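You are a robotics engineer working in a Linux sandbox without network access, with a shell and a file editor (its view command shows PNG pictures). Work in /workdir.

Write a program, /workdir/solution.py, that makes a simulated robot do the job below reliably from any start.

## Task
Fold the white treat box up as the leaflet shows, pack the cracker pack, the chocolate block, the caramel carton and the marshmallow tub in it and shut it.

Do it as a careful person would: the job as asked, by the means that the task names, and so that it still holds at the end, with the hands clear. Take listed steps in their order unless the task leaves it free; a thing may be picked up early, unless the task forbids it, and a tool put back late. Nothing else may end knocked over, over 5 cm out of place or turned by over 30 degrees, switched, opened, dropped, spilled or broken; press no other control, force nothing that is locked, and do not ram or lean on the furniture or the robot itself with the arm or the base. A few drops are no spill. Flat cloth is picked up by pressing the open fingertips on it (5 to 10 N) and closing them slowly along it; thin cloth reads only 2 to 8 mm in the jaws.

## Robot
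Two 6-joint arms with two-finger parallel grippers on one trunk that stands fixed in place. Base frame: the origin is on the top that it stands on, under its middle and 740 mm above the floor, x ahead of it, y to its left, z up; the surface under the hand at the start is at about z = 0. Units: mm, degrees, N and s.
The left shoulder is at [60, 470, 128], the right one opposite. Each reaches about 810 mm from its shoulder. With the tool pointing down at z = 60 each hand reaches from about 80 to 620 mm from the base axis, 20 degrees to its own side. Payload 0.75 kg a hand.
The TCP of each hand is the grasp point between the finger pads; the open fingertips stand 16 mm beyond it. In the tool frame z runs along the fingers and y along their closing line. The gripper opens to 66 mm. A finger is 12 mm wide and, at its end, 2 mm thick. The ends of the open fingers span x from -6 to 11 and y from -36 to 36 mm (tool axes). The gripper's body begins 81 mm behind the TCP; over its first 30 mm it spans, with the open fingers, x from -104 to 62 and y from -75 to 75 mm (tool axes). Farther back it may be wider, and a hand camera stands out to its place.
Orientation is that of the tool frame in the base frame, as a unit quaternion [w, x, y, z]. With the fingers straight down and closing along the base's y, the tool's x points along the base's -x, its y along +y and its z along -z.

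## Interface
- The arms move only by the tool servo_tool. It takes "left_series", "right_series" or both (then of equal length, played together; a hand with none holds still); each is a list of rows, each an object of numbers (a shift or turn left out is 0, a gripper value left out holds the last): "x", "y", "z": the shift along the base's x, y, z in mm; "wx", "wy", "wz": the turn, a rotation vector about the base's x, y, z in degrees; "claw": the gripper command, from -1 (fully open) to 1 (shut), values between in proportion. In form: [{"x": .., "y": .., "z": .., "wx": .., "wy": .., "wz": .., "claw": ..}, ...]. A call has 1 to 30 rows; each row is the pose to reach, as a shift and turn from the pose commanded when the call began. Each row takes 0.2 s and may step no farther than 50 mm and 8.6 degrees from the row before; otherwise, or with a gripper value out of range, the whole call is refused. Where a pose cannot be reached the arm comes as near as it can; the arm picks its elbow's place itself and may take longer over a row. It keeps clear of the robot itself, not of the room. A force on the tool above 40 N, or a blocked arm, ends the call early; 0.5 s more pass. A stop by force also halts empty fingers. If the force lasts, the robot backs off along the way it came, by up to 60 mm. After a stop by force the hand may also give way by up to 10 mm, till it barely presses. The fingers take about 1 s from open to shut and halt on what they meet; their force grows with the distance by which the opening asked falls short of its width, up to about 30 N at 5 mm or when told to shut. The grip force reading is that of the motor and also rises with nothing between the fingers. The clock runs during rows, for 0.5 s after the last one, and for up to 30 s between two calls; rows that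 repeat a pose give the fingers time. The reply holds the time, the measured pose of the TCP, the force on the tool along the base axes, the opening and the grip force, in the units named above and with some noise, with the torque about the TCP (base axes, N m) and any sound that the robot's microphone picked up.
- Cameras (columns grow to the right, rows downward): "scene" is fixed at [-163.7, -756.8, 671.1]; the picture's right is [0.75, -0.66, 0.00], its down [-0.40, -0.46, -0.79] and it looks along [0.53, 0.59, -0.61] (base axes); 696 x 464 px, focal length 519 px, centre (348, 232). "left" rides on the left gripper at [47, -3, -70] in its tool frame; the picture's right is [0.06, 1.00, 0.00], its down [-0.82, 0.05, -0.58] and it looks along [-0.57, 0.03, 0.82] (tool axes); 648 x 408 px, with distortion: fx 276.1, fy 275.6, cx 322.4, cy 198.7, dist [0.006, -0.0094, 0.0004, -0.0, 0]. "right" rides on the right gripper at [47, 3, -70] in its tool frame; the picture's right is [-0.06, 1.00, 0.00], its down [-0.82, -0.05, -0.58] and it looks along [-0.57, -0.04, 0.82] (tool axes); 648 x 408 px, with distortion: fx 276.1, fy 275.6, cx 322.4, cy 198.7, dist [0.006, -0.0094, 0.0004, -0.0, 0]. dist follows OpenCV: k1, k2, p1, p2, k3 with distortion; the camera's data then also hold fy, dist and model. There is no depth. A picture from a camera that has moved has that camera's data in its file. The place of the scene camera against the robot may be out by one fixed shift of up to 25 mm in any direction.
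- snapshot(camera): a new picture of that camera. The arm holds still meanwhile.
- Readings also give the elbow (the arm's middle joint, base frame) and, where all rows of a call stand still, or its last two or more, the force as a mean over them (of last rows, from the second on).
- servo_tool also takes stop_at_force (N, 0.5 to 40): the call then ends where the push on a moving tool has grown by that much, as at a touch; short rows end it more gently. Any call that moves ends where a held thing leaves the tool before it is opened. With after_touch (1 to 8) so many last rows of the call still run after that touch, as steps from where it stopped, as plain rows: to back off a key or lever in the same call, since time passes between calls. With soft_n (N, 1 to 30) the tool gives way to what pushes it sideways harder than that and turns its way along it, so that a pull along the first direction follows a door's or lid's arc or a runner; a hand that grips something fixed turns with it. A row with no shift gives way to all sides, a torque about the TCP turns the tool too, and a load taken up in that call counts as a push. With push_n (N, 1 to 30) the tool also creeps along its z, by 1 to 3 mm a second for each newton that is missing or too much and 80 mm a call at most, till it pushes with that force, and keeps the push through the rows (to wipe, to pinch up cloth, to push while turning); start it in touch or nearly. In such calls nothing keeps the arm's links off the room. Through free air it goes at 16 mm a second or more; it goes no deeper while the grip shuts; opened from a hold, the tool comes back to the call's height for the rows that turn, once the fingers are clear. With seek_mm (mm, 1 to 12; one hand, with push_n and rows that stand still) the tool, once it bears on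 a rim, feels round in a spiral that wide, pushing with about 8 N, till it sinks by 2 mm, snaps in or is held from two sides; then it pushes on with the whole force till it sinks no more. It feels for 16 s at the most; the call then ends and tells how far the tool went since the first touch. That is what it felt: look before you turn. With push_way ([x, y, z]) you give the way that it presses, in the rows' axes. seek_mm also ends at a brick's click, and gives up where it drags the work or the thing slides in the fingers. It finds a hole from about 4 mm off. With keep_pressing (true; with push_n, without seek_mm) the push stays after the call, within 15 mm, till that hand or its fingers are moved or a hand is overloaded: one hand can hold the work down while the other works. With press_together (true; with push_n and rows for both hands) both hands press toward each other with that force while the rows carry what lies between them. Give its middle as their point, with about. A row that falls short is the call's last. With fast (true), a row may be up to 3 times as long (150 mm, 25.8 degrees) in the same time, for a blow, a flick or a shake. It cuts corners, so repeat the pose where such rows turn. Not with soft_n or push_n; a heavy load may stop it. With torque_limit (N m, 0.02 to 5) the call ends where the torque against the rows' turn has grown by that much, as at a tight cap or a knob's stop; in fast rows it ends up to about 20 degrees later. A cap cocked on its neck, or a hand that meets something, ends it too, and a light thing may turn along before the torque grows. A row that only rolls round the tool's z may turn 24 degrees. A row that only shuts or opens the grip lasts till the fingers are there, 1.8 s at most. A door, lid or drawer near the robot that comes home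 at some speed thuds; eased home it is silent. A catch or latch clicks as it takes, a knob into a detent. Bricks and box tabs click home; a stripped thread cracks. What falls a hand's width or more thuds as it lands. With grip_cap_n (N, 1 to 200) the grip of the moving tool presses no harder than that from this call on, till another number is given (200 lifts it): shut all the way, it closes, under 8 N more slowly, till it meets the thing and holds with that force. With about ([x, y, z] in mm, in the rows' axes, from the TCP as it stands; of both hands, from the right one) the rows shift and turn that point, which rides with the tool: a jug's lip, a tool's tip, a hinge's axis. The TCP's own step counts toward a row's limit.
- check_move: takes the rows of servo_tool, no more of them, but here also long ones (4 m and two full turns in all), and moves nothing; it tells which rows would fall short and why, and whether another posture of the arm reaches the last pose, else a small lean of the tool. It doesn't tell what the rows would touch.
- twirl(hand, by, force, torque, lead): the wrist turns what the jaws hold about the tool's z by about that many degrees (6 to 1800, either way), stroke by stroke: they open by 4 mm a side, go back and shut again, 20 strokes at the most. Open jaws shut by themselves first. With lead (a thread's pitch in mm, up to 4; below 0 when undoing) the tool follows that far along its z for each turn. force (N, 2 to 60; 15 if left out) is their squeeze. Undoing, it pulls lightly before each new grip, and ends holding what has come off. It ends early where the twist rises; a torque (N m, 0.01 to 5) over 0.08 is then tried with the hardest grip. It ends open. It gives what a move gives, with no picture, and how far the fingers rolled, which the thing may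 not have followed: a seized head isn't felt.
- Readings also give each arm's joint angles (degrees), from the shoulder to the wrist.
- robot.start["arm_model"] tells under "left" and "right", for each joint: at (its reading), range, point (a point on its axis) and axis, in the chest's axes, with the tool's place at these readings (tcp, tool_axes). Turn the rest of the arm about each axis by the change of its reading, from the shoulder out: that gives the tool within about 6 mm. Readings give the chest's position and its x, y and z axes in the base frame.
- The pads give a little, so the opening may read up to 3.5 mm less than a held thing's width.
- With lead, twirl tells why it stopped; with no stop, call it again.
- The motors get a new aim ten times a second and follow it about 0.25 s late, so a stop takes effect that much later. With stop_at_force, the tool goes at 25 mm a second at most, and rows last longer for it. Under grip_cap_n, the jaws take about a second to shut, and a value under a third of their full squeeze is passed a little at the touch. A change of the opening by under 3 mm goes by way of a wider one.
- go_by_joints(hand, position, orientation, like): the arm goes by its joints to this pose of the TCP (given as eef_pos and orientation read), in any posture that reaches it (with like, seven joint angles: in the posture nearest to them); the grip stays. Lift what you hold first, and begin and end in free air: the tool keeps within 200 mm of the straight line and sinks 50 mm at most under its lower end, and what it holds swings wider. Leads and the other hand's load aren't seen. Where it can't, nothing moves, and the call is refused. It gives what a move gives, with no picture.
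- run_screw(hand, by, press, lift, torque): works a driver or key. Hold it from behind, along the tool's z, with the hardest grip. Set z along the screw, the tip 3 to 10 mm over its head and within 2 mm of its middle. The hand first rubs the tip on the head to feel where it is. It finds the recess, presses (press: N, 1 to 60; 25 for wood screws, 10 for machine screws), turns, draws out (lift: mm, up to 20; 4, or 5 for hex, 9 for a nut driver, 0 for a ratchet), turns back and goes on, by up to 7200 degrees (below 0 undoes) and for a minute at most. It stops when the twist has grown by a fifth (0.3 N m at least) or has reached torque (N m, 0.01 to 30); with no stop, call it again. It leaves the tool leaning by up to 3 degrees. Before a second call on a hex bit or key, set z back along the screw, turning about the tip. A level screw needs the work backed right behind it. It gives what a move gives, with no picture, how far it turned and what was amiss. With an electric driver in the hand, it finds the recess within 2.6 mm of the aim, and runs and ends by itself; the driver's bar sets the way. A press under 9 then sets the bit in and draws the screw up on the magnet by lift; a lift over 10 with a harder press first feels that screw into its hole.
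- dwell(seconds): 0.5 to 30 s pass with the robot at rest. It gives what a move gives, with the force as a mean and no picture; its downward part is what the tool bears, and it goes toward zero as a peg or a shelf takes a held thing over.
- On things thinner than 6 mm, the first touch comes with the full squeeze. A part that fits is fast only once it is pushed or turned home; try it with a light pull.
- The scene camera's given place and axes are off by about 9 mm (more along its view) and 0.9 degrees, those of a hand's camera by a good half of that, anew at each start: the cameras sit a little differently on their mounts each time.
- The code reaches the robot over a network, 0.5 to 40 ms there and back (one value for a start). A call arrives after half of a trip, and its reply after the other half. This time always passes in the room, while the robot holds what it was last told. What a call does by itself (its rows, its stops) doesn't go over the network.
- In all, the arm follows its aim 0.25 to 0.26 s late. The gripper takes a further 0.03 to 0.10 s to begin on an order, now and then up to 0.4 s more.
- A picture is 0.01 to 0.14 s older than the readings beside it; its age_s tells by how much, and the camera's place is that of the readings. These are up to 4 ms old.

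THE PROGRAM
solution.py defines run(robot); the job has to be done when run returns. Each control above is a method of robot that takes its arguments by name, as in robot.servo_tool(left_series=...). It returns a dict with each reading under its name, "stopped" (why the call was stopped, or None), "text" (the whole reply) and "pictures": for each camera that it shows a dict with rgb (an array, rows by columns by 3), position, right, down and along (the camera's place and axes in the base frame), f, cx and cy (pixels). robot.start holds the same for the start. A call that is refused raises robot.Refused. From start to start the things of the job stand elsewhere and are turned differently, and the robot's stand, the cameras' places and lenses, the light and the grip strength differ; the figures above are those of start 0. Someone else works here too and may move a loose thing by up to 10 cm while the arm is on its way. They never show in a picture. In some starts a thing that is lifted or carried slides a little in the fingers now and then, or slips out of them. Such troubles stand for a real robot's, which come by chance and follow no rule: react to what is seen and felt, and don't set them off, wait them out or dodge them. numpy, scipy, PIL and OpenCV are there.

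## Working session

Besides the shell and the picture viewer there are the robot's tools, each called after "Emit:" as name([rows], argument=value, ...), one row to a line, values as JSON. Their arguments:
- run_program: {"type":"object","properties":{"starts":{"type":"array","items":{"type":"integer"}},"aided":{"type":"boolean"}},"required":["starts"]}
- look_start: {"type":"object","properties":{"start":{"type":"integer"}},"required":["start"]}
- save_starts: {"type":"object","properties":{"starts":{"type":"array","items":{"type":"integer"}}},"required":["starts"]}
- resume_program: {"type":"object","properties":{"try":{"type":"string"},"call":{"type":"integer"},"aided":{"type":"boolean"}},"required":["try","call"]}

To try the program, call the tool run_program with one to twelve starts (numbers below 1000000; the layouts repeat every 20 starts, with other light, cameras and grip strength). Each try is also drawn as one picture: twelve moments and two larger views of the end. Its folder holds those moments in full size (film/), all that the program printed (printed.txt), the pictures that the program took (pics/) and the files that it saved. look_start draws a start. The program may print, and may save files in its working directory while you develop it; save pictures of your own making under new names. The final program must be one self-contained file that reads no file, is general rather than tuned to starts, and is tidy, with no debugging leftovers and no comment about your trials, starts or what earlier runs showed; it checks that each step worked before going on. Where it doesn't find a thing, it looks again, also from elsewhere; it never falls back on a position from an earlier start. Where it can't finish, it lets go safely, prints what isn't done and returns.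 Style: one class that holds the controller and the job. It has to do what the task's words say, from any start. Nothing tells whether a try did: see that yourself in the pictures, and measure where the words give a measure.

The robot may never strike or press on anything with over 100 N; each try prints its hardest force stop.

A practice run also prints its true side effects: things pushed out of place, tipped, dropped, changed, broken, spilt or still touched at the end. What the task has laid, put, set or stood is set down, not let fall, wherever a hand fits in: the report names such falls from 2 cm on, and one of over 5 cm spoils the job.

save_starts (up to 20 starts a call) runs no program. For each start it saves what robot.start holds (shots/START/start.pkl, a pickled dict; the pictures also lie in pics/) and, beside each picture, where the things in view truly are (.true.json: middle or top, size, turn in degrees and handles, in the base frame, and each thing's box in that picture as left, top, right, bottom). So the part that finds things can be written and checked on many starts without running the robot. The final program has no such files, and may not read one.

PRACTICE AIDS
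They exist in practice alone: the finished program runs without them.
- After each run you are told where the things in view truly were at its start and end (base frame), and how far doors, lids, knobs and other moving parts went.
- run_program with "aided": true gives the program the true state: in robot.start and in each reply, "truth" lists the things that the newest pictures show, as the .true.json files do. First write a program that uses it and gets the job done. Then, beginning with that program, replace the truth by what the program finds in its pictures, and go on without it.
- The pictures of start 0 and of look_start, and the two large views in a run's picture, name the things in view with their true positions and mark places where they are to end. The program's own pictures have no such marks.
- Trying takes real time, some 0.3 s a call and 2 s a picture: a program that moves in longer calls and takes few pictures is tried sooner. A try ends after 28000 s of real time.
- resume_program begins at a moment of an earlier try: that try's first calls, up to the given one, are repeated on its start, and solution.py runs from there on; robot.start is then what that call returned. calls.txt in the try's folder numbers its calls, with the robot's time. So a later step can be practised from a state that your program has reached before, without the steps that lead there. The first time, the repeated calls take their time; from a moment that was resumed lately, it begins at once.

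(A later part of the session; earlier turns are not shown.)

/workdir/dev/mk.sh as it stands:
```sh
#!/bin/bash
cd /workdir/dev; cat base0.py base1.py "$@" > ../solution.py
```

Emit:
run_program(starts=[210,230,250,211], aided=true)

```text
start 210: the program ran to its end; ended at 255 s after 106 calls; force stops 0; side effects: none; picture: runs/053_start210/film.png
truly, at the start (base frame, mm): white treat box middle [231.0, -58.0, 2.0], turned 179.0 degrees; cracker pack middle [262.0, 212.0, 15.0], turned -36.0 degrees; white treat box inside top [231.0, -59.0, 3.0], turned 179.0 degrees; chocolate block middle [365.0, 211.0, 10.0], turned -32.0 degrees; caramel carton middle [356.0, 350.0, 15.0], turned -102.0 degrees; marshmallow tub middle [55.0, 145.0, 18.0], turned 95.0 degrees; white treat box left side middle [347.0, -59.0, 2.0], turned to 0.0 degrees (shut 90.0, open 0.0); white treat box front wall middle [232.0, 63.0, 2.0], turned to -0.0 degrees (shut 90.0, open 0.0); white treat box left front ear middle [348.0, 64.0, 2.0], turned to -0.0 degrees (shut 90.0, open 0.0); white treat box wall top middle [233.0, 90.0, 2.0], turned to -0.0 degrees (shut 90.0, open 0.0); white treat box inner wall middle [233.0, 117.0, 2.0], turned to 0.0 degrees (shut 90.0, open 0.0); white treat box right side middle [115.0, -57.0, 2.0], turned to 0.0 degrees (shut 90.0, open 0.0); white treat box left back ear middle [345.0, -179.0, 2.0], turned to 0.0 degrees (shut 90.0, open 0.0); white treat box back wall middle [230.0, -178.0, 2.0], turned to -0.0 degrees (shut 90.0, open 0.0); white treat box right front ear middle [117.0, 66.0, 2.0], turned to -0.0 degrees (shut 90.0, open 0.0); box leaflet middle [591.0, -31.0, 133.0], turned -90.0 degrees
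truly, at the end (base frame, mm): white treat box middle [179.0, -65.0, 2.0], turned 179.0 degrees; cracker pack middle [262.0, 212.0, 15.0], turned -36.0 degrees; white treat box inside top [179.0, -66.0, 3.0], turned 179.0 degrees; chocolate block middle [365.0, 211.0, 10.0], turned -32.0 degrees; caramel carton middle [356.0, 350.0, 15.0], turned -102.0 degrees; marshmallow tub middle [55.0, 145.0, 18.0], turned 95.0 degrees; white treat box right side middle [63.0, -63.0, 2.0], turned to 0.2 degrees (shut 90.0, open 0.0); white treat box right front ear middle [65.0, 60.0, 2.0], turned to 0.3 degrees (shut 90.0, open 0.0); white treat box right back ear middle [61.0, -183.0, 2.0], turned to 0.2 degrees (shut 90.0, open 0.0); white treat box front wall middle [181.0, 56.0, 2.0], turned to 0.3 degrees (shut 90.0, open 0.0); white treat box back wall middle [177.0, -185.0, 2.0], turned to -0.0 degrees (shut 90.0, open 0.0); white treat box wall top middle [181.0, 84.0, 2.0], turned to -0.1 degrees (shut 90.0, open 0.0); white treat box inner wall middle [182.0, 111.0, 2.0], turned to -0.1 degrees (shut 90.0, open 0.0); white treat box left side middle [294.0, -66.0, 2.0], turned to 1.0 degrees (shut 90.0, open 0.0); palm crown middle [230.0, 440.0, 13.0], turned -90.0 degrees; white treat box right lid wing middle [69.0, -302.0, 2.0], turned to 0.0 degrees (shut 90.0, open 0.0)
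truly, parts that move: white treat box left side turns from 90 (shut) to 0 (open) degrees: 0 at the start, 0 to 15.4 on the way, 1 at the end; white treat box front wall turns from 90 (shut) to 0 (open) degrees: -0 at the start, -0 to 1 on the way, 0.3 at the end; white treat box left front ear turns from 90 (shut) to 0 (open) degrees: -0 at the start, -0 to 0.6 on the way, 0.6 at the end; white treat box wall top turns from 90 (shut) to 0 (open) degrees: -0 at the start, -0.1 to -0 on the way, -0.1 at the end; white treat box inner wall turns from 90 (shut) to 0 (open) degrees: 0 at the start, -0.1 to 0 on the way, -0.1 at the end; white treat box right side turns from 90 (shut) to 0 (open) degrees: 0 at the start, 0 to 0.2 on the way, 0.2 at the end; white treat box left back ear turns from 90 (shut) to 0 (open) degrees: 0 at the start, 0 to 0.8 on the way, 0.6 at the end; white treat box back wall turns from 90 (shut) to 0 (open) degrees: -0 at the start, -0 to 0.3 on the way, -0 at the end

start 230: the program ran to its end; ended at 253 s after 106 calls; force stops 0; side effects: none; picture: runs/053_start230/film.png
truly, at the start (base frame, mm): white treat box middle [231.0, -58.0, 2.0], turned 179.0 degrees; cracker pack middle [262.0, 212.0, 15.0], turned -36.0 degrees; white treat box inside top [231.0, -59.0, 3.0], turned 179.0 degrees; chocolate block middle [365.0, 211.0, 10.0], turned -32.0 degrees; caramel carton middle [356.0, 350.0, 15.0], turned -102.0 degrees; marshmallow tub middle [55.0, 145.0, 18.0], turned 95.0 degrees; white treat box left side middle [347.0, -59.0, 2.0], turned to 0.0 degrees (shut 90.0, open 0.0); white treat box left front ear middle [348.0, 64.0, 2.0], turned to -0.0 degrees (shut 90.0, open 0.0); white treat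 box front wall middle [232.0, 63.0, 2.0], turned to -0.0 degrees (shut 90.0, open 0.0); white treat box wall top middle [233.0, 90.0, 2.0], turned to -0.0 degrees (shut 90.0, open 0.0); white treat box inner wall middle [233.0, 117.0, 2.0], turned to 0.0 degrees (shut 90.0, open 0.0); white treat box right side middle [115.0, -57.0, 2.0], turned to 0.0 degrees (shut 90.0, open 0.0); white treat box right front ear middle [117.0, 66.0, 2.0], turned to -0.0 degrees (shut 90.0, open 0.0); white treat box left back ear middle [345.0, -179.0, 2.0], turned to 0.0 degrees (shut 90.0, open 0.0); white treat box back wall middle [230.0, -178.0, 2.0], turned to -0.0 degrees (shut 90.0, open 0.0); top shoot middle [460.0, 477.0, 29.0], turned -90.0 degrees
truly, at the end (base frame, mm): white treat box middle [179.0, -65.0, 2.0], turned 179.0 degrees; cracker pack middle [262.0, 212.0, 15.0], turned -36.0 degrees; white treat box inside top [179.0, -67.0, 3.0], turned 179.0 degrees; chocolate block middle [365.0, 211.0, 10.0], turned -32.0 degrees; caramel carton middle [356.0, 350.0, 15.0], turned -102.0 degrees; marshmallow tub middle [55.0, 145.0, 18.0], turned 95.0 degrees; white treat box right side middle [64.0, -62.0, 2.0], turned to 0.2 degrees (shut 90.0, open 0.0); white treat box right front ear middle [67.0, 60.0, 2.0], turned to 0.3 degrees (shut 90.0, open 0.0); white treat box right back ear middle [61.0, -183.0, 2.0], turned to 0.2 degrees (shut 90.0, open 0.0); white treat box front wall middle [182.0, 56.0, 2.0], turned to 0.4 degrees (shut 90.0, open 0.0); white treat box back wall middle [176.0, -186.0, 2.0], turned to -0.0 degrees (shut 90.0, open 0.0); white treat box wall top middle [183.0, 83.0, 2.0], turned to -0.0 degrees (shut 90.0, open 0.0); white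 treat box inner wall middle [183.0, 110.0, 2.0], turned to -0.1 degrees (shut 90.0, open 0.0); white treat box left side middle [295.0, -68.0, 2.0], turned to 1.3 degrees (shut 90.0, open 0.0); palm crown middle [230.0, 440.0, 13.0], turned -90.0 degrees; white treat box right lid wing middle [68.0, -302.0, 2.0], turned to -0.0 degrees (shut 90.0, open 0.0)
truly, parts that move: white treat box left side turns from 90 (shut) to 0 (open) degrees: 0 at the start, 0 to 16.1 on the way, 1.3 at the end; white treat box left front ear turns from 90 (shut) to 0 (open) degrees: -0 at the start, -0 to 0.4 on the way, 0.4 at the end; white treat box front wall turns from 90 (shut) to 0 (open) degrees: -0 at the start, -0 to 0.6 on the way, 0.4 at the end; white treat box wall top turns from 90 (shut) to 0 (open) degrees: -0 at the start, -0 to -0 on the way, -0 at the end; white treat box inner wall turns from 90 (shut) to 0 (open) degrees: 0 at the start, -0.1 to 0 on the way, -0.1 at the end; white treat box right side turns from 90 (shut) to 0 (open) degrees: 0 at the start, 0 to 0.2 on the way, 0.2 at the end; white treat box right front ear turns from 90 (shut) to 0 (open) degrees: -0 at the start, -0 to 0.3 on the way, 0.3 at the end; white treat box left back ear turns from 90 (shut) to 0 (open) degrees: 0 at the start, 0 to 0.4 on the way, 0.4 at the end

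start 250: the program ran to its end; ended at 253 s after 106 calls; force stops 0; side effects: none; picture: runs/053_start250/film.png
truly, at the start (base frame, mm): white treat box middle [231.0, -58.0, 2.0], turned 179.0 degrees; cracker pack middle [262.0, 212.0, 15.0], turned -36.0 degrees; white treat box inside top [231.0, -59.0, 3.0], turned 179.0 degrees; chocolate block middle [365.0, 211.0, 10.0], turned -32.0 degrees; caramel carton middle [356.0, 350.0, 15.0], turned -102.0 degrees; marshmallow tub middle [55.0, 145.0, 18.0], turned 95.0 degrees; coconut collar middle [350.0, 440.0, 15.0], turned -90.0 degrees; top shoot middle [460.0, 477.0, 29.0], turned -90.0 degrees; large trunk ring middle [375.0, 545.0, 8.0], turned -90.0 degrees; small coconut middle [460.0, 529.0, 21.0], turned -90.0 degrees; medium trunk ring middle [290.0, 545.0, 8.0], turned -90.0 degrees; palm crown middle [230.0, 440.0, 13.0], turned -90.0 degrees; small coconut middle [460.0, 581.0, 21.0], turned -90.0 degrees; coconut holder middle [460.0, 555.0, 7.0], turned -90.0 degrees; white treat box lid flap middle [228.0, -405.0, 2.0], turned to 0.0 degrees (shut 90.0, open 0.0); white treat box left lid wing middle [335.0, -298.0, 2.0], turned to 0.0 degrees (shut 90.0, open 0.0)
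truly, at the end (base frame, mm): white treat box middle [180.0, -63.0, 2.0], turned 179.0 degrees; cracker pack middle [262.0, 212.0, 15.0], turned -36.0 degrees; white treat box inside top [180.0, -65.0, 3.0], turned 179.0 degrees; chocolate block middle [365.0, 211.0, 10.0], turned -32.0 degrees; caramel carton middle [356.0, 350.0, 15.0], turned -102.0 degrees; marshmallow tub middle [55.0, 145.0, 18.0], turned 95.0 degrees; white treat box right side middle [64.0, -61.0, 2.0], turned to 0.2 degrees (shut 90.0, open 0.0); white treat box right front ear middle [67.0, 62.0, 2.0], turned to 0.3 degrees (shut 90.0, open 0.0); white treat box right back ear middle [62.0, -181.0, 2.0], turned to 0.2 degrees (shut 90.0, open 0.0); white treat box front wall middle [182.0, 58.0, 2.0], turned to 0.4 degrees (shut 90.0, open 0.0); white treat box back wall middle [177.0, -184.0, 2.0], turned to -0.0 degrees (shut 90.0, open 0.0); white treat box wall top middle [183.0, 85.0, 2.0], turned to -0.0 degrees (shut 90.0, open 0.0); white treat box inner wall middle [183.0, 112.0, 2.0], turned to -0.1 degrees (shut 90.0, open 0.0); white treat box left side middle [295.0, -66.0, 2.0], turned to 1.1 degrees (shut 90.0, open 0.0); palm crown middle [230.0, 440.0, 13.0], turned -90.0 degrees; white treat box right lid wing middle [69.0, -300.0, 2.0], turned to 0.0 degrees (shut 90.0, open 0.0)
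truly, parts that move: white treat box lid flap turns from 90 (shut) to 0 (open) degrees: 0 at the start, 0 to 0 on the way, 0 at the end; white treat box left lid wing turns from 90 (shut) to 0 (open) degrees: 0 at the start, 0 to 0.1 on the way, 0.1 at the end; white treat box lid turns from 90 (shut) to 0 (open) degrees: 0 at the start, 0 to 0 on the way, 0 at the end; white treat box inner wall turns from 90 (shut) to 0 (open) degrees: 0 at the start, -0.1 to 0 on the way, -0.1 at the end; white treat box right lid wing turns from 90 (shut) to 0 (open) degrees: 0 at the start, 0 to 0 on the way, 0 at the end; white treat box back wall turns from 90 (shut) to 0 (open) degrees: -0 at the start, -0 to 0.3 on the way, -0 at the end; white treat box left back ear turns from 90 (shut) to 0 (open) degrees: 0 at the start, 0 to 0.5 on the way, 0.5 at the end; white treat box right back ear turns from 90 (shut) to 0 (open) degrees: 0 at the start, 0 to 0.2 on the way, 0.2 at the end

start 211: the program ran to its end; ended at 381 s after 154 calls; force stops 0; side effects: none; picture: runs/053_start211/film.png
truly, at the start (base frame, mm): white treat box middle [294.0, -83.0, 2.0], turned 167.0 degrees; cracker pack middle [224.0, 207.0, 15.0], turned -122.0 degrees; white treat box inside top [293.0, -85.0, 3.0], turned 167.0 degrees; chocolate block middle [102.0, 249.0, 10.0], turned -54.0 degrees; caramel carton middle [70.0, 122.0, 15.0], turned 176.0 degrees; marshmallow tub middle [399.0, 230.0, 18.0], turned 164.0 degrees; white treat box front wall middle [321.0, 35.0, 2.0], turned to -0.0 degrees (shut 90.0, open 0.0); white treat box left front ear middle [434.0, 10.0, 2.0], turned to -0.0 degrees (shut 90.0, open 0.0); white treat box left side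 middle [406.0, -109.0, 2.0], turned to 0.0 degrees (shut 90.0, open 0.0); white treat box wall top middle [327.0, 61.0, 2.0], turned to -0.0 degrees (shut 90.0, open 0.0); white treat box inner wall middle [333.0, 87.0, 2.0], turned to 0.0 degrees (shut 90.0, open 0.0); box leaflet middle [587.0, -61.0, 133.0], turned -89.0 degrees; top shoot middle [460.0, 477.0, 29.0], turned -90.0 degrees; white treat box right front ear middle [209.0, 62.0, 2.0], turned to -0.0 degrees (shut 90.0, open 0.0); coconut collar middle [350.0, 440.0, 15.0], turned -90.0 degrees; white treat box right side middle [181.0, -57.0, 2.0], turned to 0.0 degrees (shut 90.0, open 0.0)
truly, at the end (base frame, mm): white treat box middle [287.0, -103.0, 2.0], turned 166.0 degrees; cracker pack middle [224.0, 207.0, 15.0], turned -122.0 degrees; white treat box inside top [287.0, -104.0, 3.0], turned 166.0 degrees; chocolate block middle [102.0, 249.0, 10.0], turned -54.0 degrees; caramel carton middle [70.0, 122.0, 15.0], turned 176.0 degrees; marshmallow tub middle [399.0, 230.0, 18.0], turned 164.0 degrees; white treat box right side middle [175.0, -75.0, 2.0], turned to 0.4 degrees (shut 90.0, open 0.0); white treat box right back ear middle [146.0, -191.0, 2.0], turned to 0.5 degrees (shut 90.0, open 0.0); white treat box right front ear middle [205.0, 44.0, 2.0], turned to 0.4 degrees (shut 90.0, open 0.0); white treat box back wall middle [258.0, -220.0, 2.0], turned to 0.0 degrees (shut 90.0, open 0.0); white treat box front wall middle [317.0, 15.0, 2.0], turned to 0.2 degrees (shut 90.0, open 0.0); white treat box wall top middle [323.0, 41.0, 2.0], turned to -0.1 degrees (shut 90.0, open 0.0); white treat box inner wall middle [330.0, 67.0, 2.0], turned to -0.1 degrees (shut 90.0, open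 0.0); palm crown middle [230.0, 440.0, 13.0], turned -90.0 degrees; white treat box left side middle [400.0, -130.0, 3.0], turned to 3.1 degrees (shut 90.0, open 0.0); white treat box right lid wing middle [127.0, -309.0, 2.0], turned to 0.1 degrees (shut 90.0, open 0.0)
truly, parts that move: white treat box front wall turns from 90 (shut) to 0 (open) degrees: -0 at the start, -0 to 0.7 on the way, 0.2 at the end; white treat box left front ear turns from 90 (shut) to 0 (open) degrees: -0 at the start, -0 to 0.6 on the way, 0.5 at the end; white treat box left side turns from 90 (shut) to 0 (open) degrees: 0 at the start, 0 to 16.9 on the way, 3.1 at the end; white treat box wall top turns from 90 (shut) to 0 (open) degrees: -0 at the start, -0.1 to -0 on the way, -0.1 at the end; white treat box inner wall turns from 90 (shut) to 0 (open) degrees: 0 at the start, -0.1 to 0 on the way, -0.1 at the end; white treat box right front ear turns from 90 (shut) to 0 (open) degrees: -0 at the start, -0 to 0.5 on the way, 0.4 at the end; white treat box right side turns from 90 (shut) to 0 (open) degrees: 0 at the start, 0 to 15 on the way, 0.4 at the end; white treat box lid turns from 90 (shut) to 0 (open) degrees: 0 at the start, 0 to 0 on the way, 0 at the end
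```

```bash
cd /workdir; cat runs/053*/out.txt | cut -c1-420
```

```text
39 cal True [9, 9] box [229.3 -56.8  -0.4] shift [-1.9  1.   0.2] res 0.21
106 ^^^^^^
  File "solution.py", line 1274, in move_both
    try: super().move_both(ways,**k)
         ~~~~~~~~~~~~~~~~~^^^^^^^^^^
  File "solution.py", line 290, in move_both
    self.reading = self.robot.servo_tool(**series, **options)
                   ~~~~~~~~~~~~~~~~~~~~~^^^^^^^^^^^^^^^^^^^^^
  File "solution.py", line 1261, in servo_tool
    s.before(); r=s.keep('move',s.r.servo_tool(**k))
                                ~~~~~~~~~~~~~~^^^^^
           ~~~~~~~~~~~~^^
Refused: row 1 steps farther than a row can; nothing moved

39 cal True [8, 9] box [294.7 -86.6 -13.6] shift [ 0.9 -3.4 -0.6] res 0.35
154 cur  | 0>0 w54>46 g6>0 seat -9.9 | 0>0 w60>51 g16>0 seat -10.7
154 push  | 0>13 w55>51 g8>13 seat -0.2 | 0>3 w56>48 g11>0 seat -8.2
154 cap12  | 0>1 w63>53 g11>0 seat -9.9 | 0>0 w60>50 g11>0 seat -10.7
154 low12  | 1>16 w64>63 g11>10 seat 1.0 | 0>13 w58>56 g12>10 seat -0.2
154 low20  | 1>15 w57>55 g14>15 seat 1.2 | 0>13 w53>48 g4>9 seat 0.1
154 dir12  | 2>17 w64>63 g11>10 seat 0.9 | 0>0 w61>56 g11>0 seat -11.4
154 dir20  | 3>17 w60>56 g12>11 seat 2.3 | 0>1 w60>51 g11>0 seat -10.0
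154 dirp0  | 2>17 w63>62 g12>10 seat 1.4 | 1>15 w61>61 g10>11 seat 0.0
154 dir15  | 3>17 w63>63 g14>11 seat 1.2 | 0>0 w61>53 g11>0 seat -10.7
39 cal True [9, 9] box [229.5 -56.9  -0.4] shift [-1.7  0.9  0.2] res 0.22
106 ^^^^^^
  File "solution.py", line 1274, in move_both
    try: super().move_both(ways,**k)
         ~~~~~~~~~~~~~~~~~^^^^^^^^^^
  File "solution.py", line 290, in move_both
    self.reading = self.robot.servo_tool(**series, **options)
                   ~~~~~~~~~~~~~~~~~~~~~^^^^^^^^^^^^^^^^^^^^^
  File "solution.py", line 1261, in servo_tool
    s.before(); r=s.keep('move',s.r.servo_tool(**k))
                                ~~~~~~~~~~~~~~^^^^^
           ~~~~~~~~~~~~^^
Refused: row 1 steps farther than a row can; nothing moved

39 cal True [9, 9] box [229.3 -57.1  -0.5] shift [-1.9  0.7  0.2] res 0.29
106 ^^^^^^
  File "solution.py", line 1274, in move_both
    try: super().move_both(ways,**k)
         ~~~~~~~~~~~~~~~~~^^^^^^^^^^
  File "solution.py", line 290, in move_both
    self.reading = self.robot.servo_tool(**series, **options)
                   ~~~~~~~~~~~~~~~~~~~~~^^^^^^^^^^^^^^^^^^^^^
  File "solution.py", line 1261, in servo_tool
    s.before(); r=s.keep('move',s.r.servo_tool(**k))
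                                ~~~~~~~~~~~~~~^^^^^
           ~~~~~~~~~~~~^^
Refused: row 1 steps farther than a row can; nothing moved
```

```bash
cd /workdir/src; ls -la; wc -l *.py; cat mk.sh; cat a_head.py
```

```text
total 376
drwxr-xr-x 2 agent agent   4096 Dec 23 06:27 .
drwxr-xr-x 9 agent agent   4096 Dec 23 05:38 ..
-rw-r--r-- 1 agent agent   5447 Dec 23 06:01 a_head.py
-rw-r--r-- 1 agent agent  10253 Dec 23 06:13 b_arm.py
-rw-r--r-- 1 agent agent  16639 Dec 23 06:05 c_see.py
-rw-r--r-- 1 agent agent  11860 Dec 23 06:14 d_treats.py
-rw-r--r-- 1 agent agent   5880 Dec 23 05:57 dbg.py
-rw-r--r-- 1 agent agent   3587 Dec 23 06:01 dry.py
-rw-r--r-- 1 agent agent   1811 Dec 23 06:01 dryfix.py
-rw-r--r-- 1 agent agent    597 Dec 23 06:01 e_track.py
-rw-r--r-- 1 agent agent  18192 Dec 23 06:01 f_fold.py
-rw-r--r-- 1 agent agent   1403 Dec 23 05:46 load.py
-rwxr-xr-x 1 agent agent     73 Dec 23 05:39 mk.sh
-rw-r--r-- 1 agent agent    876 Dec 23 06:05 replay.py
-rw-r--r-- 1 agent agent   1023 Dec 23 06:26 show.py
-rw-r--r-- 1 agent agent    223 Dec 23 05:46 st.py
-rw-r--r-- 1 agent agent 233075 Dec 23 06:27 state.py
-rw-r--r-- 1 agent agent   1178 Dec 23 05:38 t1.py
-rw-r--r-- 1 agent agent    147 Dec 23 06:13 t2.py
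-rw-r--r-- 1 agent agent    716 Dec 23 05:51 t3.py
-rw-r--r-- 1 agent agent    710 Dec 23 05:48 t3b.py
-rw-r--r-- 1 agent agent    291 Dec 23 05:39 x1.py
-rw-r--r-- 1 agent agent     36 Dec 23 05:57 x2.py
-rw-r--r-- 1 agent agent   2104 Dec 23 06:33 x3.py
   133 a_head.py
   199 b_arm.py
   299 c_see.py
   241 d_treats.py
    88 dbg.py
    40 dry.py
    41 dryfix.py
    14 e_track.py
   340 f_fold.py
    21 load.py
    15 replay.py
    11 show.py
     4 st.py
     1 state.py
    17 t1.py
     3 t2.py
    13 t3.py
     8 t3b.py
     5 x1.py
     2 x2.py
    27 x3.py
  1522 total
#!/bin/bash
cd /workdir/src; cat [a-h]_*.py dbg.py "$@" > ../solution.py
"""Folds the white treat box, packs the four treats in it and shuts it.

Units are mm, degrees and N. A hand's pose is that of the point between its fingertips.
The box frame lies under the middle of the box's floor, y toward the front wall, z up.
"""
from contextlib import suppress
from itertools import product
from types import SimpleNamespace

import cv2
import numpy as np
from scipy.optimize import least_squares
from scipy.spatial.transform import Rotation


def vec(*values):
    return np.array(values, float)


def sin(angle):
    return np.sin(np.radians(angle))


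def cos(angle):
    return np.cos(np.radians(angle))


def atan2(y, x):
    return np.degrees(np.arctan2(y, x))


def norm(v):
    return np.linalg.norm(v, axis=-1)


def wrap(angle, period=360):
    return (angle + period / 2) % period - period / 2


def rot(x=0., y=0., z=0.):
    """Matrix of a rotation vector."""
    return cv2.Rodrigues(np.radians(vec(x, y, z)))[0]


def rotvec(matrix):
    return np.degrees(Rotation.from_matrix(matrix).as_rotvec())


def ray(angle):
    """Direction in the box's y-z plane: 0 is to the front, 90 is up."""
    return vec(0, cos(angle), sin(angle))


def placed(pose, points):
    """Points of a thing that stands at (x, y, yaw), in the base frame."""
    return np.asarray(points, float) @ rot(z=pose[2]).T + (pose[0], pose[1], 0)


def mirrored(half):
    return half + [(-x, y) for x, y in half[::-1]]


# The arms. Their soft joints give way by SAG and COMPLIANCE (degrees per N m) and FRICTION.
LEFT, RIGHT = HANDS = "left", "right"
SIDE, OTHER = {LEFT: -1, RIGHT: 1}, {LEFT: RIGHT, RIGHT: LEFT}
SHOULDER = {LEFT: vec(60, 470, 128), RIGHT: vec(60, -470, 128)}
UPPER_ARM, FOREARM, HAND, FINGERTIP = vec(59.55, 0, 300), 300, 199.75, 16
JOINT_LOW, JOINT_HIGH = vec(-172, -101, 14, -172, -102, -172), vec(172, 67, 175, 172, 123, 172)
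SAG = vec(0, -.145, -.12, -.5, -.25, 0)
FRICTION = vec(.05, .75, .38, .14, .28, .25)
COMPLIANCE = vec(.43, .24, .22, .6, .3, 2)
OPEN = 66
UP, NO_FORCE = vec(0, 0, 1), vec(0, 0, 0)
DOWN = np.diag([-1., 1, -1])
ACROSS = {hand: rot(z=90 * SIDE[hand]) @ DOWN for hand in HANDS}
FINGER = np.array([(-2, 32, 17), (12, 32, 17), (12, 37, 17), (-17, 32, -45), (21, 60, -45)])
GRIPPER = np.array([*product((-6, 11), (-36, 36), (0,)), *product((-15, 20), (-58, 58), (-60,)),
                    *product((-30, 30), (-75, 0, 75), (-95, -130)),
                    *product((-110, 70), (-25, 25), (-85, -140)),
                    *product((-35, 35), (-35, 35), (-215,))], float)

# The card: for each panel its parent, a point of its crease, the way out from it, its outline.
CARD = 3
PANELS = {
    "floor": (None, None, None, mirrored([(91.5, -96.6), (91.5, 96.5)])),
    "front wall": ("floor", (0, 96.5), (0, 1), mirrored([(92.5, 96.5), (92.5, 144.4)])),
    "wall top": ("front wall", (0, 144.4), (0, 1), mirrored([(88.4, 144.4), (88.4, 151.3)])),
    "inner wall": ("wall top", (0, 151.3), (0, 1), mirrored(
        [(88.4, 151.3), (85.7, 197.3), (67.5, 197.3), (65.3, 200.2), (34.7, 200.2),
         (32.5, 197.3)])),
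    "back wall": ("floor", (0, -96.6), (0, -1), mirrored([(91.4, -144.4), (91.4, -96.6)])),
    "lid": ("back wall", (0, -144.4), (0, -1), mirrored([(87.6, -327), (87.6, -144.4)])),
    "flap": ("lid", (0, -327), (0, -1), mirrored([(71, -368.2), (82.9, -327)])),
}
HANDED_PANELS = {
    "side": ("floor", (91.5, 0), (1, 0), [(91.5, -94), (139.3, -94), (139.3, 94), (91.5, 94)]),
    "front ear": ("{} side", (91.5, 93.3), (0, 1),
                  [(94.4, 94), (137.3, 94), (137.2, 133), (127.4, 153), (94.4, 153)]),
    "back ear": ("{} side", (91.5, -93.3), (0, -1),
                 [(94.4, -148.5), (127.6, -148.5), (137.3, -128.5), (137.3, -94), (94.4, -94)]),
    "wing": ("lid", (87.6, -235), (1, 0),
             [(87.6, -321.5), (127, -305.7), (127, -194), (119, -178.5), (111, -166.5),
              (102, -156.5), (94, -152), (87.6, -151)]),
}
FLANK = {"far": 1, "near": -1}
PANELS.update({
    f"{flank} {name}": (parent.format(flank), (s * at[0], at[1]), (s * out[0], out[1]),
                        [(s * x, y) for x, y in outline[::s]])
    for flank, s in FLANK.items() for name, (parent, at, out, outline) in HANDED_PANELS.items()})
SLOTS = [(s * x, 89.75) for s in (1, -1) for x in (38, 46, 54, 62)]
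WALL, LID = 47.9, 182.6
FRONT, BACK = vec(0, 96.5, CARD / 2), vec(0, -96.6, CARD / 2)
PRESS, PULL, MOST_TILT = 18, 4, 38
BODY_PLACE, LID_PLACE = vec(250, -75, 0), vec(285, 75, 0)
ASIDE = {"far": vec(-20, 0, 0), "near": vec(20, 0, 0)}

# The treats: size, place in the box, colour against the white card, light (1) or dark (-1) print,
# and the lines of print on their tops as (half length, place, height).
TREATS = {
    "marshmallow tub": SimpleNamespace(
        size=(54, 54, 36), place=(38, -36), colour=(1, .73, .86), ink=-1,
        lines=((12, 4, 5), (17, -3, 5))),
    "cracker pack": SimpleNamespace(
        size=(70, 52, 30), place=(-36, -36), colour=(.4, .56, .8), ink=1,
        lines=((17, 12.5, 7), (27, 2, 7), (24, -10.5, 1), (24, -16, 1))),
    "caramel carton": SimpleNamespace(
        size=(52, 46, 30), place=(-40, 38), colour=(.9, .6, .21), ink=-1,
        lines=((9.5, 10, 5), (20, 2, 5), (18, -9, 1), (18, -14.5, 1))),
    "chocolate block": SimpleNamespace(
        size=(74, 40, 19), place=(34, 38), colour=(.54, .38, .28), ink=1,
        lines=((11, 10.5, 6.5), (28, .5, 6.5), (26, -8, 1), (26, -12.5, 1))),
}
TUB = "marshmallow tub"
```

```bash
cd /workdir/src; cat b_arm.py
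```

```text
class TreatBoxJob:
    """Drives the two arms and does the job."""

    def __init__(self, robot):
        self.robot = robot
        self.reading = robot.start
        self.heard = ""
        self.offsets = {hand: np.zeros(12) for hand in HANDS}
        self.mount, self.command, self.goal, self.drift = {}, {}, {}, {}
        for hand in HANDS:
            picture = robot.start["pictures"][hand]
            tip, axes = self.forward(hand, self.joints(hand))[:2]
            lens = np.column_stack([picture[key] for key in ("right", "down", "along")])
            self.mount[hand] = (picture["position"] - tip) @ axes, rot(*rotvec(axes.T @ lens))
            self.rebase(hand)
        self.rim, self.card_map = self.sample_card()
        self.angles = dict.fromkeys(PANELS, 0.)
        self.box = None
        self.sightings, self.blank_poses = [], []
        self.white, self.treats = dict.fromkeys(HANDS, 1), {}
        self.spots = self.held = None
        self.attempt = 0

    # ------------------------------------------------------------------ arm model

    @staticmethod
    def forward(hand, q):
        """Fingertip point, tool axes, and each joint's place and axis."""
        s = SIDE[hand]
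        upper = rot(z=s * q[0]) @ rot(y=q[1])
        fore = upper @ rot(y=q[2])
        bent = fore @ rot(z=s * q[3]) @ rot(y=q[4])
        tool = bent @ rot(z=s * q[5])
        elbow = SHOULDER[hand] + upper @ UPPER_ARM
        wrist = elbow + FOREARM * fore[:, 2]
        places = np.array([SHOULDER[hand], SHOULDER[hand], elbow, wrist, wrist, wrist])
        axes = np.array([s * UP, upper[:, 1], upper[:, 1], s * fore[:, 2], bent[:, 1],
                         s * tool[:, 2]])
        return wrist + (HAND + FINGERTIP) * tool[:, 2], tool, places, axes

    @staticmethod
    def inverse(hand, tip, tool):
        """Joint angles of a pose; NaN beyond the arm's length."""
        wrist = tip - (HAND + FINGERTIP) * tool[:, 2] - SHOULDER[hand]
        upper, crook = norm(UPPER_ARM), atan2(UPPER_ARM[0], UPPER_ARM[2])
        bend = (wrist @ wrist - upper ** 2 - FOREARM ** 2) / (2 * upper * FOREARM)
        if abs(bend) > 1:
            return np.full(6, np.nan)
        bend = np.degrees(np.arccos(bend))
        swing = atan2(wrist[1], wrist[0])
        lift = (atan2(norm(wrist[:2]), wrist[2])
                - atan2(FOREARM * sin(bend), upper + FOREARM * cos(bend)))
        m = (rot(z=swing) @ rot(y=lift + bend)).T @ tool
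        s = SIDE[hand]
        return vec(s * swing, lift - crook, bend + crook, s * atan2(m[1, 2], m[0, 2]),
                   atan2(norm(m[:2, 2]), m[2, 2]), s * atan2(m[2, 1], -m[2, 0]))

    def reachable(self, hand, tip, tool, margin=0):
        q = self.inverse(hand, tip, tool)
        return bool(np.all((q > JOINT_LOW + margin) & (q < JOINT_HIGH - margin)))

    def give(self, hand, q, force=NO_FORCE):
        """How far the joints give way under the arm's weight and a push of the fingertips."""
        tip, tool, places, axes = self.forward(hand, q)
        weight = np.zeros(6)
        for joints, mass, centre in ((2, .8, places[1:3].mean(0)), (4, .74, places[2:4].mean(0)),
                                     (5, .9, places[3] + 80 * tool[:, 2])):
            weight[:joints] -= 9.81e-3 * mass * np.cross(axes, centre - places)[:joints, 2]
        return SAG * weight + COMPLIANCE * (np.cross(axes, tip - places) @ force) / 1000

    def joints(self, hand):
        tool = Rotation.from_quat(np.roll(self.reading[hand + "_orientation"], -1)).as_matrix()
        return self.inverse(hand, self.reading[hand + "_eef_pos"] + FINGERTIP * tool[:, 2], tool)

    def pose(self, hand):
        return self.forward(hand, self.joints(hand) + self.offsets[hand][:6])[:2]

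    def opening(self, hand):
        return float(self.reading[hand + "_grip_width"])

    @staticmethod
    def room(tip, tool):
        """Gap between the hand and the trunk behind it or the leaflet stand ahead of it."""
        x, y, z = (GRIPPER @ tool.T + tip).T
        trunk = np.hypot(x + .3 * z, y) - 45
        leaflet = np.maximum(430 + .7 * z - x, y - 150)
        return min(trunk.min(), leaflet.min())

    # ------------------------------------------------------------------ motion

    def rebase(self, hand):
        """Takes up the motion from where the hand has come to rest."""
        q = self.joints(hand)
        self.command[hand] = self.forward(hand, q + self.give(hand, q))[:2]
        self.goal[hand] = (*self.pose(hand), self.opening(hand), NO_FORCE)
        self.drift[hand] = np.zeros(6)

    def trim(self, hand):
        """Makes the next moves up for what the hand, in free air, now misses its goal by."""
        tip, tool = self.pose(hand)
        place, axes = self.command[hand]
        self.command[hand] = place + tip - self.goal[hand][0], axes @ self.goal[hand][1].T @ tool

    def interpolate(self, ways, step, turn, jaw):
        """Cuts the hands' waypoints (tip, axes, opening, force; None keeps) into equal rows."""
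        paths = {hand: [self.goal[hand]] for hand in ways}
        for i in range(max(map(len, ways.values()))):
            legs, rows = {}, 1
            for hand, way in ways.items():
                old = paths[hand][-1]
                new = [o if n is None else n
                       for o, n in zip(old, (*way[min(i, len(way) - 1)], None, None, None))]
                leg = new[0] - old[0], rotvec(new[1] @ old[1].T), new[2] - old[2], new[3] - old[3]
                rows = max(rows, norm(leg[0]) / step, norm(leg[1]) / turn, abs(leg[2]) / jaw,
                           norm(leg[3]) / 6)
                legs[hand] = old, leg
            for hand, (old, leg) in legs.items():
                paths[hand] += [(old[0] + f * leg[0], rot(*(f * leg[1])) @ old[1],
                                 old[2] + f * leg[2], old[3] + f * leg[3])
                                for f in np.linspace(0, 1, int(np.ceil(rows)) + 1)[1:]]
        return paths

    def commands(self, hand, path, settle):
        """Poses to command so that the soft arm follows a path and pushes as it says."""
        last, out = self.inverse(hand, *path[0][:2]), []
        for i, (tip, tool, _, force) in enumerate(path[1:], 2):
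            q = self.inverse(hand, tip, tool)
            if not self.reachable(hand, tip, tool, -3):
                raise InterruptedError(f"the {hand} hand cannot reach {tip.round()}")
            self.drift[hand] = np.clip(self.drift[hand] + (q - last) / .15, -1, 1)
            if settle and i == len(path):
                self.drift[hand] = np.zeros(6)
            last = q
            aim = q - self.offsets[hand][:6] + self.give(hand, q, force)
            out.append(self.forward(hand, aim + FRICTION * self.drift[hand])[:2])
        return out

    def row(self, hand, tip, tool, opening):
        place, axes = self.command[hand]
        shift = tip - place - FINGERTIP * (tool[:, 2] - axes[:, 2])
        values = *shift, *rotvec(tool @ axes.T), np.clip(1 - 2 * opening / OPEN, -1, 1)
        return dict(zip(("x", "y", "z", "wx", "wy", "wz", "claw"), map(float, values)))

    def move_both(self, ways, step=35, turn=6.5, jaw=14, settle=1, slippery=False, **options):
        """Moves hands through their waypoints. A stop raises InterruptedError, but for the
        card leaving the jaws in a slippery move."""
        paths = {hand: path + path[-1:] * settle
                 for hand, path in self.interpolate(ways, step, turn, jaw).items()}
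        poses = {hand: self.commands(hand, paths[hand], settle) for hand in ways}
        done, total = 0, max(map(len, poses.values()))
        while done < total:
            end = min(done + 30, total)
            series = {hand + "_series": [self.row(hand, *poses[hand][i], paths[hand][i + 1][2])
                                         for i in range(done, end)] for hand in ways}
            self.reading = self.robot.servo_tool(**series, **options)
            self.heard += str(self.reading.get("heard") or "")
            stop = self.reading["stopped"]
            for hand in ways:
                self.command[hand], self.goal[hand] = poses[hand][end - 1], paths[hand][end]
                if stop:
                    self.rebase(hand)
            if stop and not (slippery and "left the tool" in stop):
                raise InterruptedError(stop)
            rows_run = [int(word) for word in (stop or "").split() if word.isdigit()]
            done = done + max(rows_run[0], 1) if rows_run else end

    def move(self, hand, *waypoints, **options):
        self.move_both({hand: waypoints}, **options)

    def travel(self, hand, tip, tool, opening=OPEN, force=NO_FORCE, over=110):
        """Goes up to a safe height, across and round the trunk, and down to a pose."""
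        here, axes = self.goal[hand][:2]
        start, end = (vec(p[0], p[1], max(p[2], over)) for p in (here, tip))
        q0, q1 = self.inverse(hand, start, axes), self.inverse(hand, end, tool)
        way = [(start, None, None, NO_FORCE)]
        stages = int(max(np.nan_to_num(abs(q1 - q0).max()) / 25, norm(end - start) / 60))
        for f in np.linspace(0, 1, stages + 2)[1:-1]:
            on_arc, turned = self.forward(hand, q0 + f * (q1 - q0))[:2]
            on_line = start + f * (end - start)
            if norm(on_line[:2]) < 160:
                on_line[0] = np.sqrt(160 ** 2 - on_line[1] ** 2)
            bearings = [atan2(*(point - SHOULDER[hand])[1::-1]) for point in (on_line, on_arc)]
            stage = on_line, rot(z=bearings[0] - bearings[1]) @ turned
            way.append(stage if self.reachable(hand, *stage, 5) else (on_arc, turned))
        self.move(hand, *way, (end, tool, opening), (tip, tool, opening, force))

    def stand_by(self, hand):
        """Takes a hand out of the other one's way and view."""
        tip = vec(250, -330 * SIDE[hand], 220)
        if norm(self.goal[hand][0] - tip) > 5:
            self.travel(hand, tip, ACROSS[hand])

    def at(self, x, y, z, tool=None, opening=None, force=None):
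        """Waypoint from a pose and a force in the box frame."""
        turn = rot(z=self.box[2])
        return (placed(self.box, (x, y, z)), None if tool is None else turn @ tool, opening,
                None if force is None else turn @ vec(*force))
```

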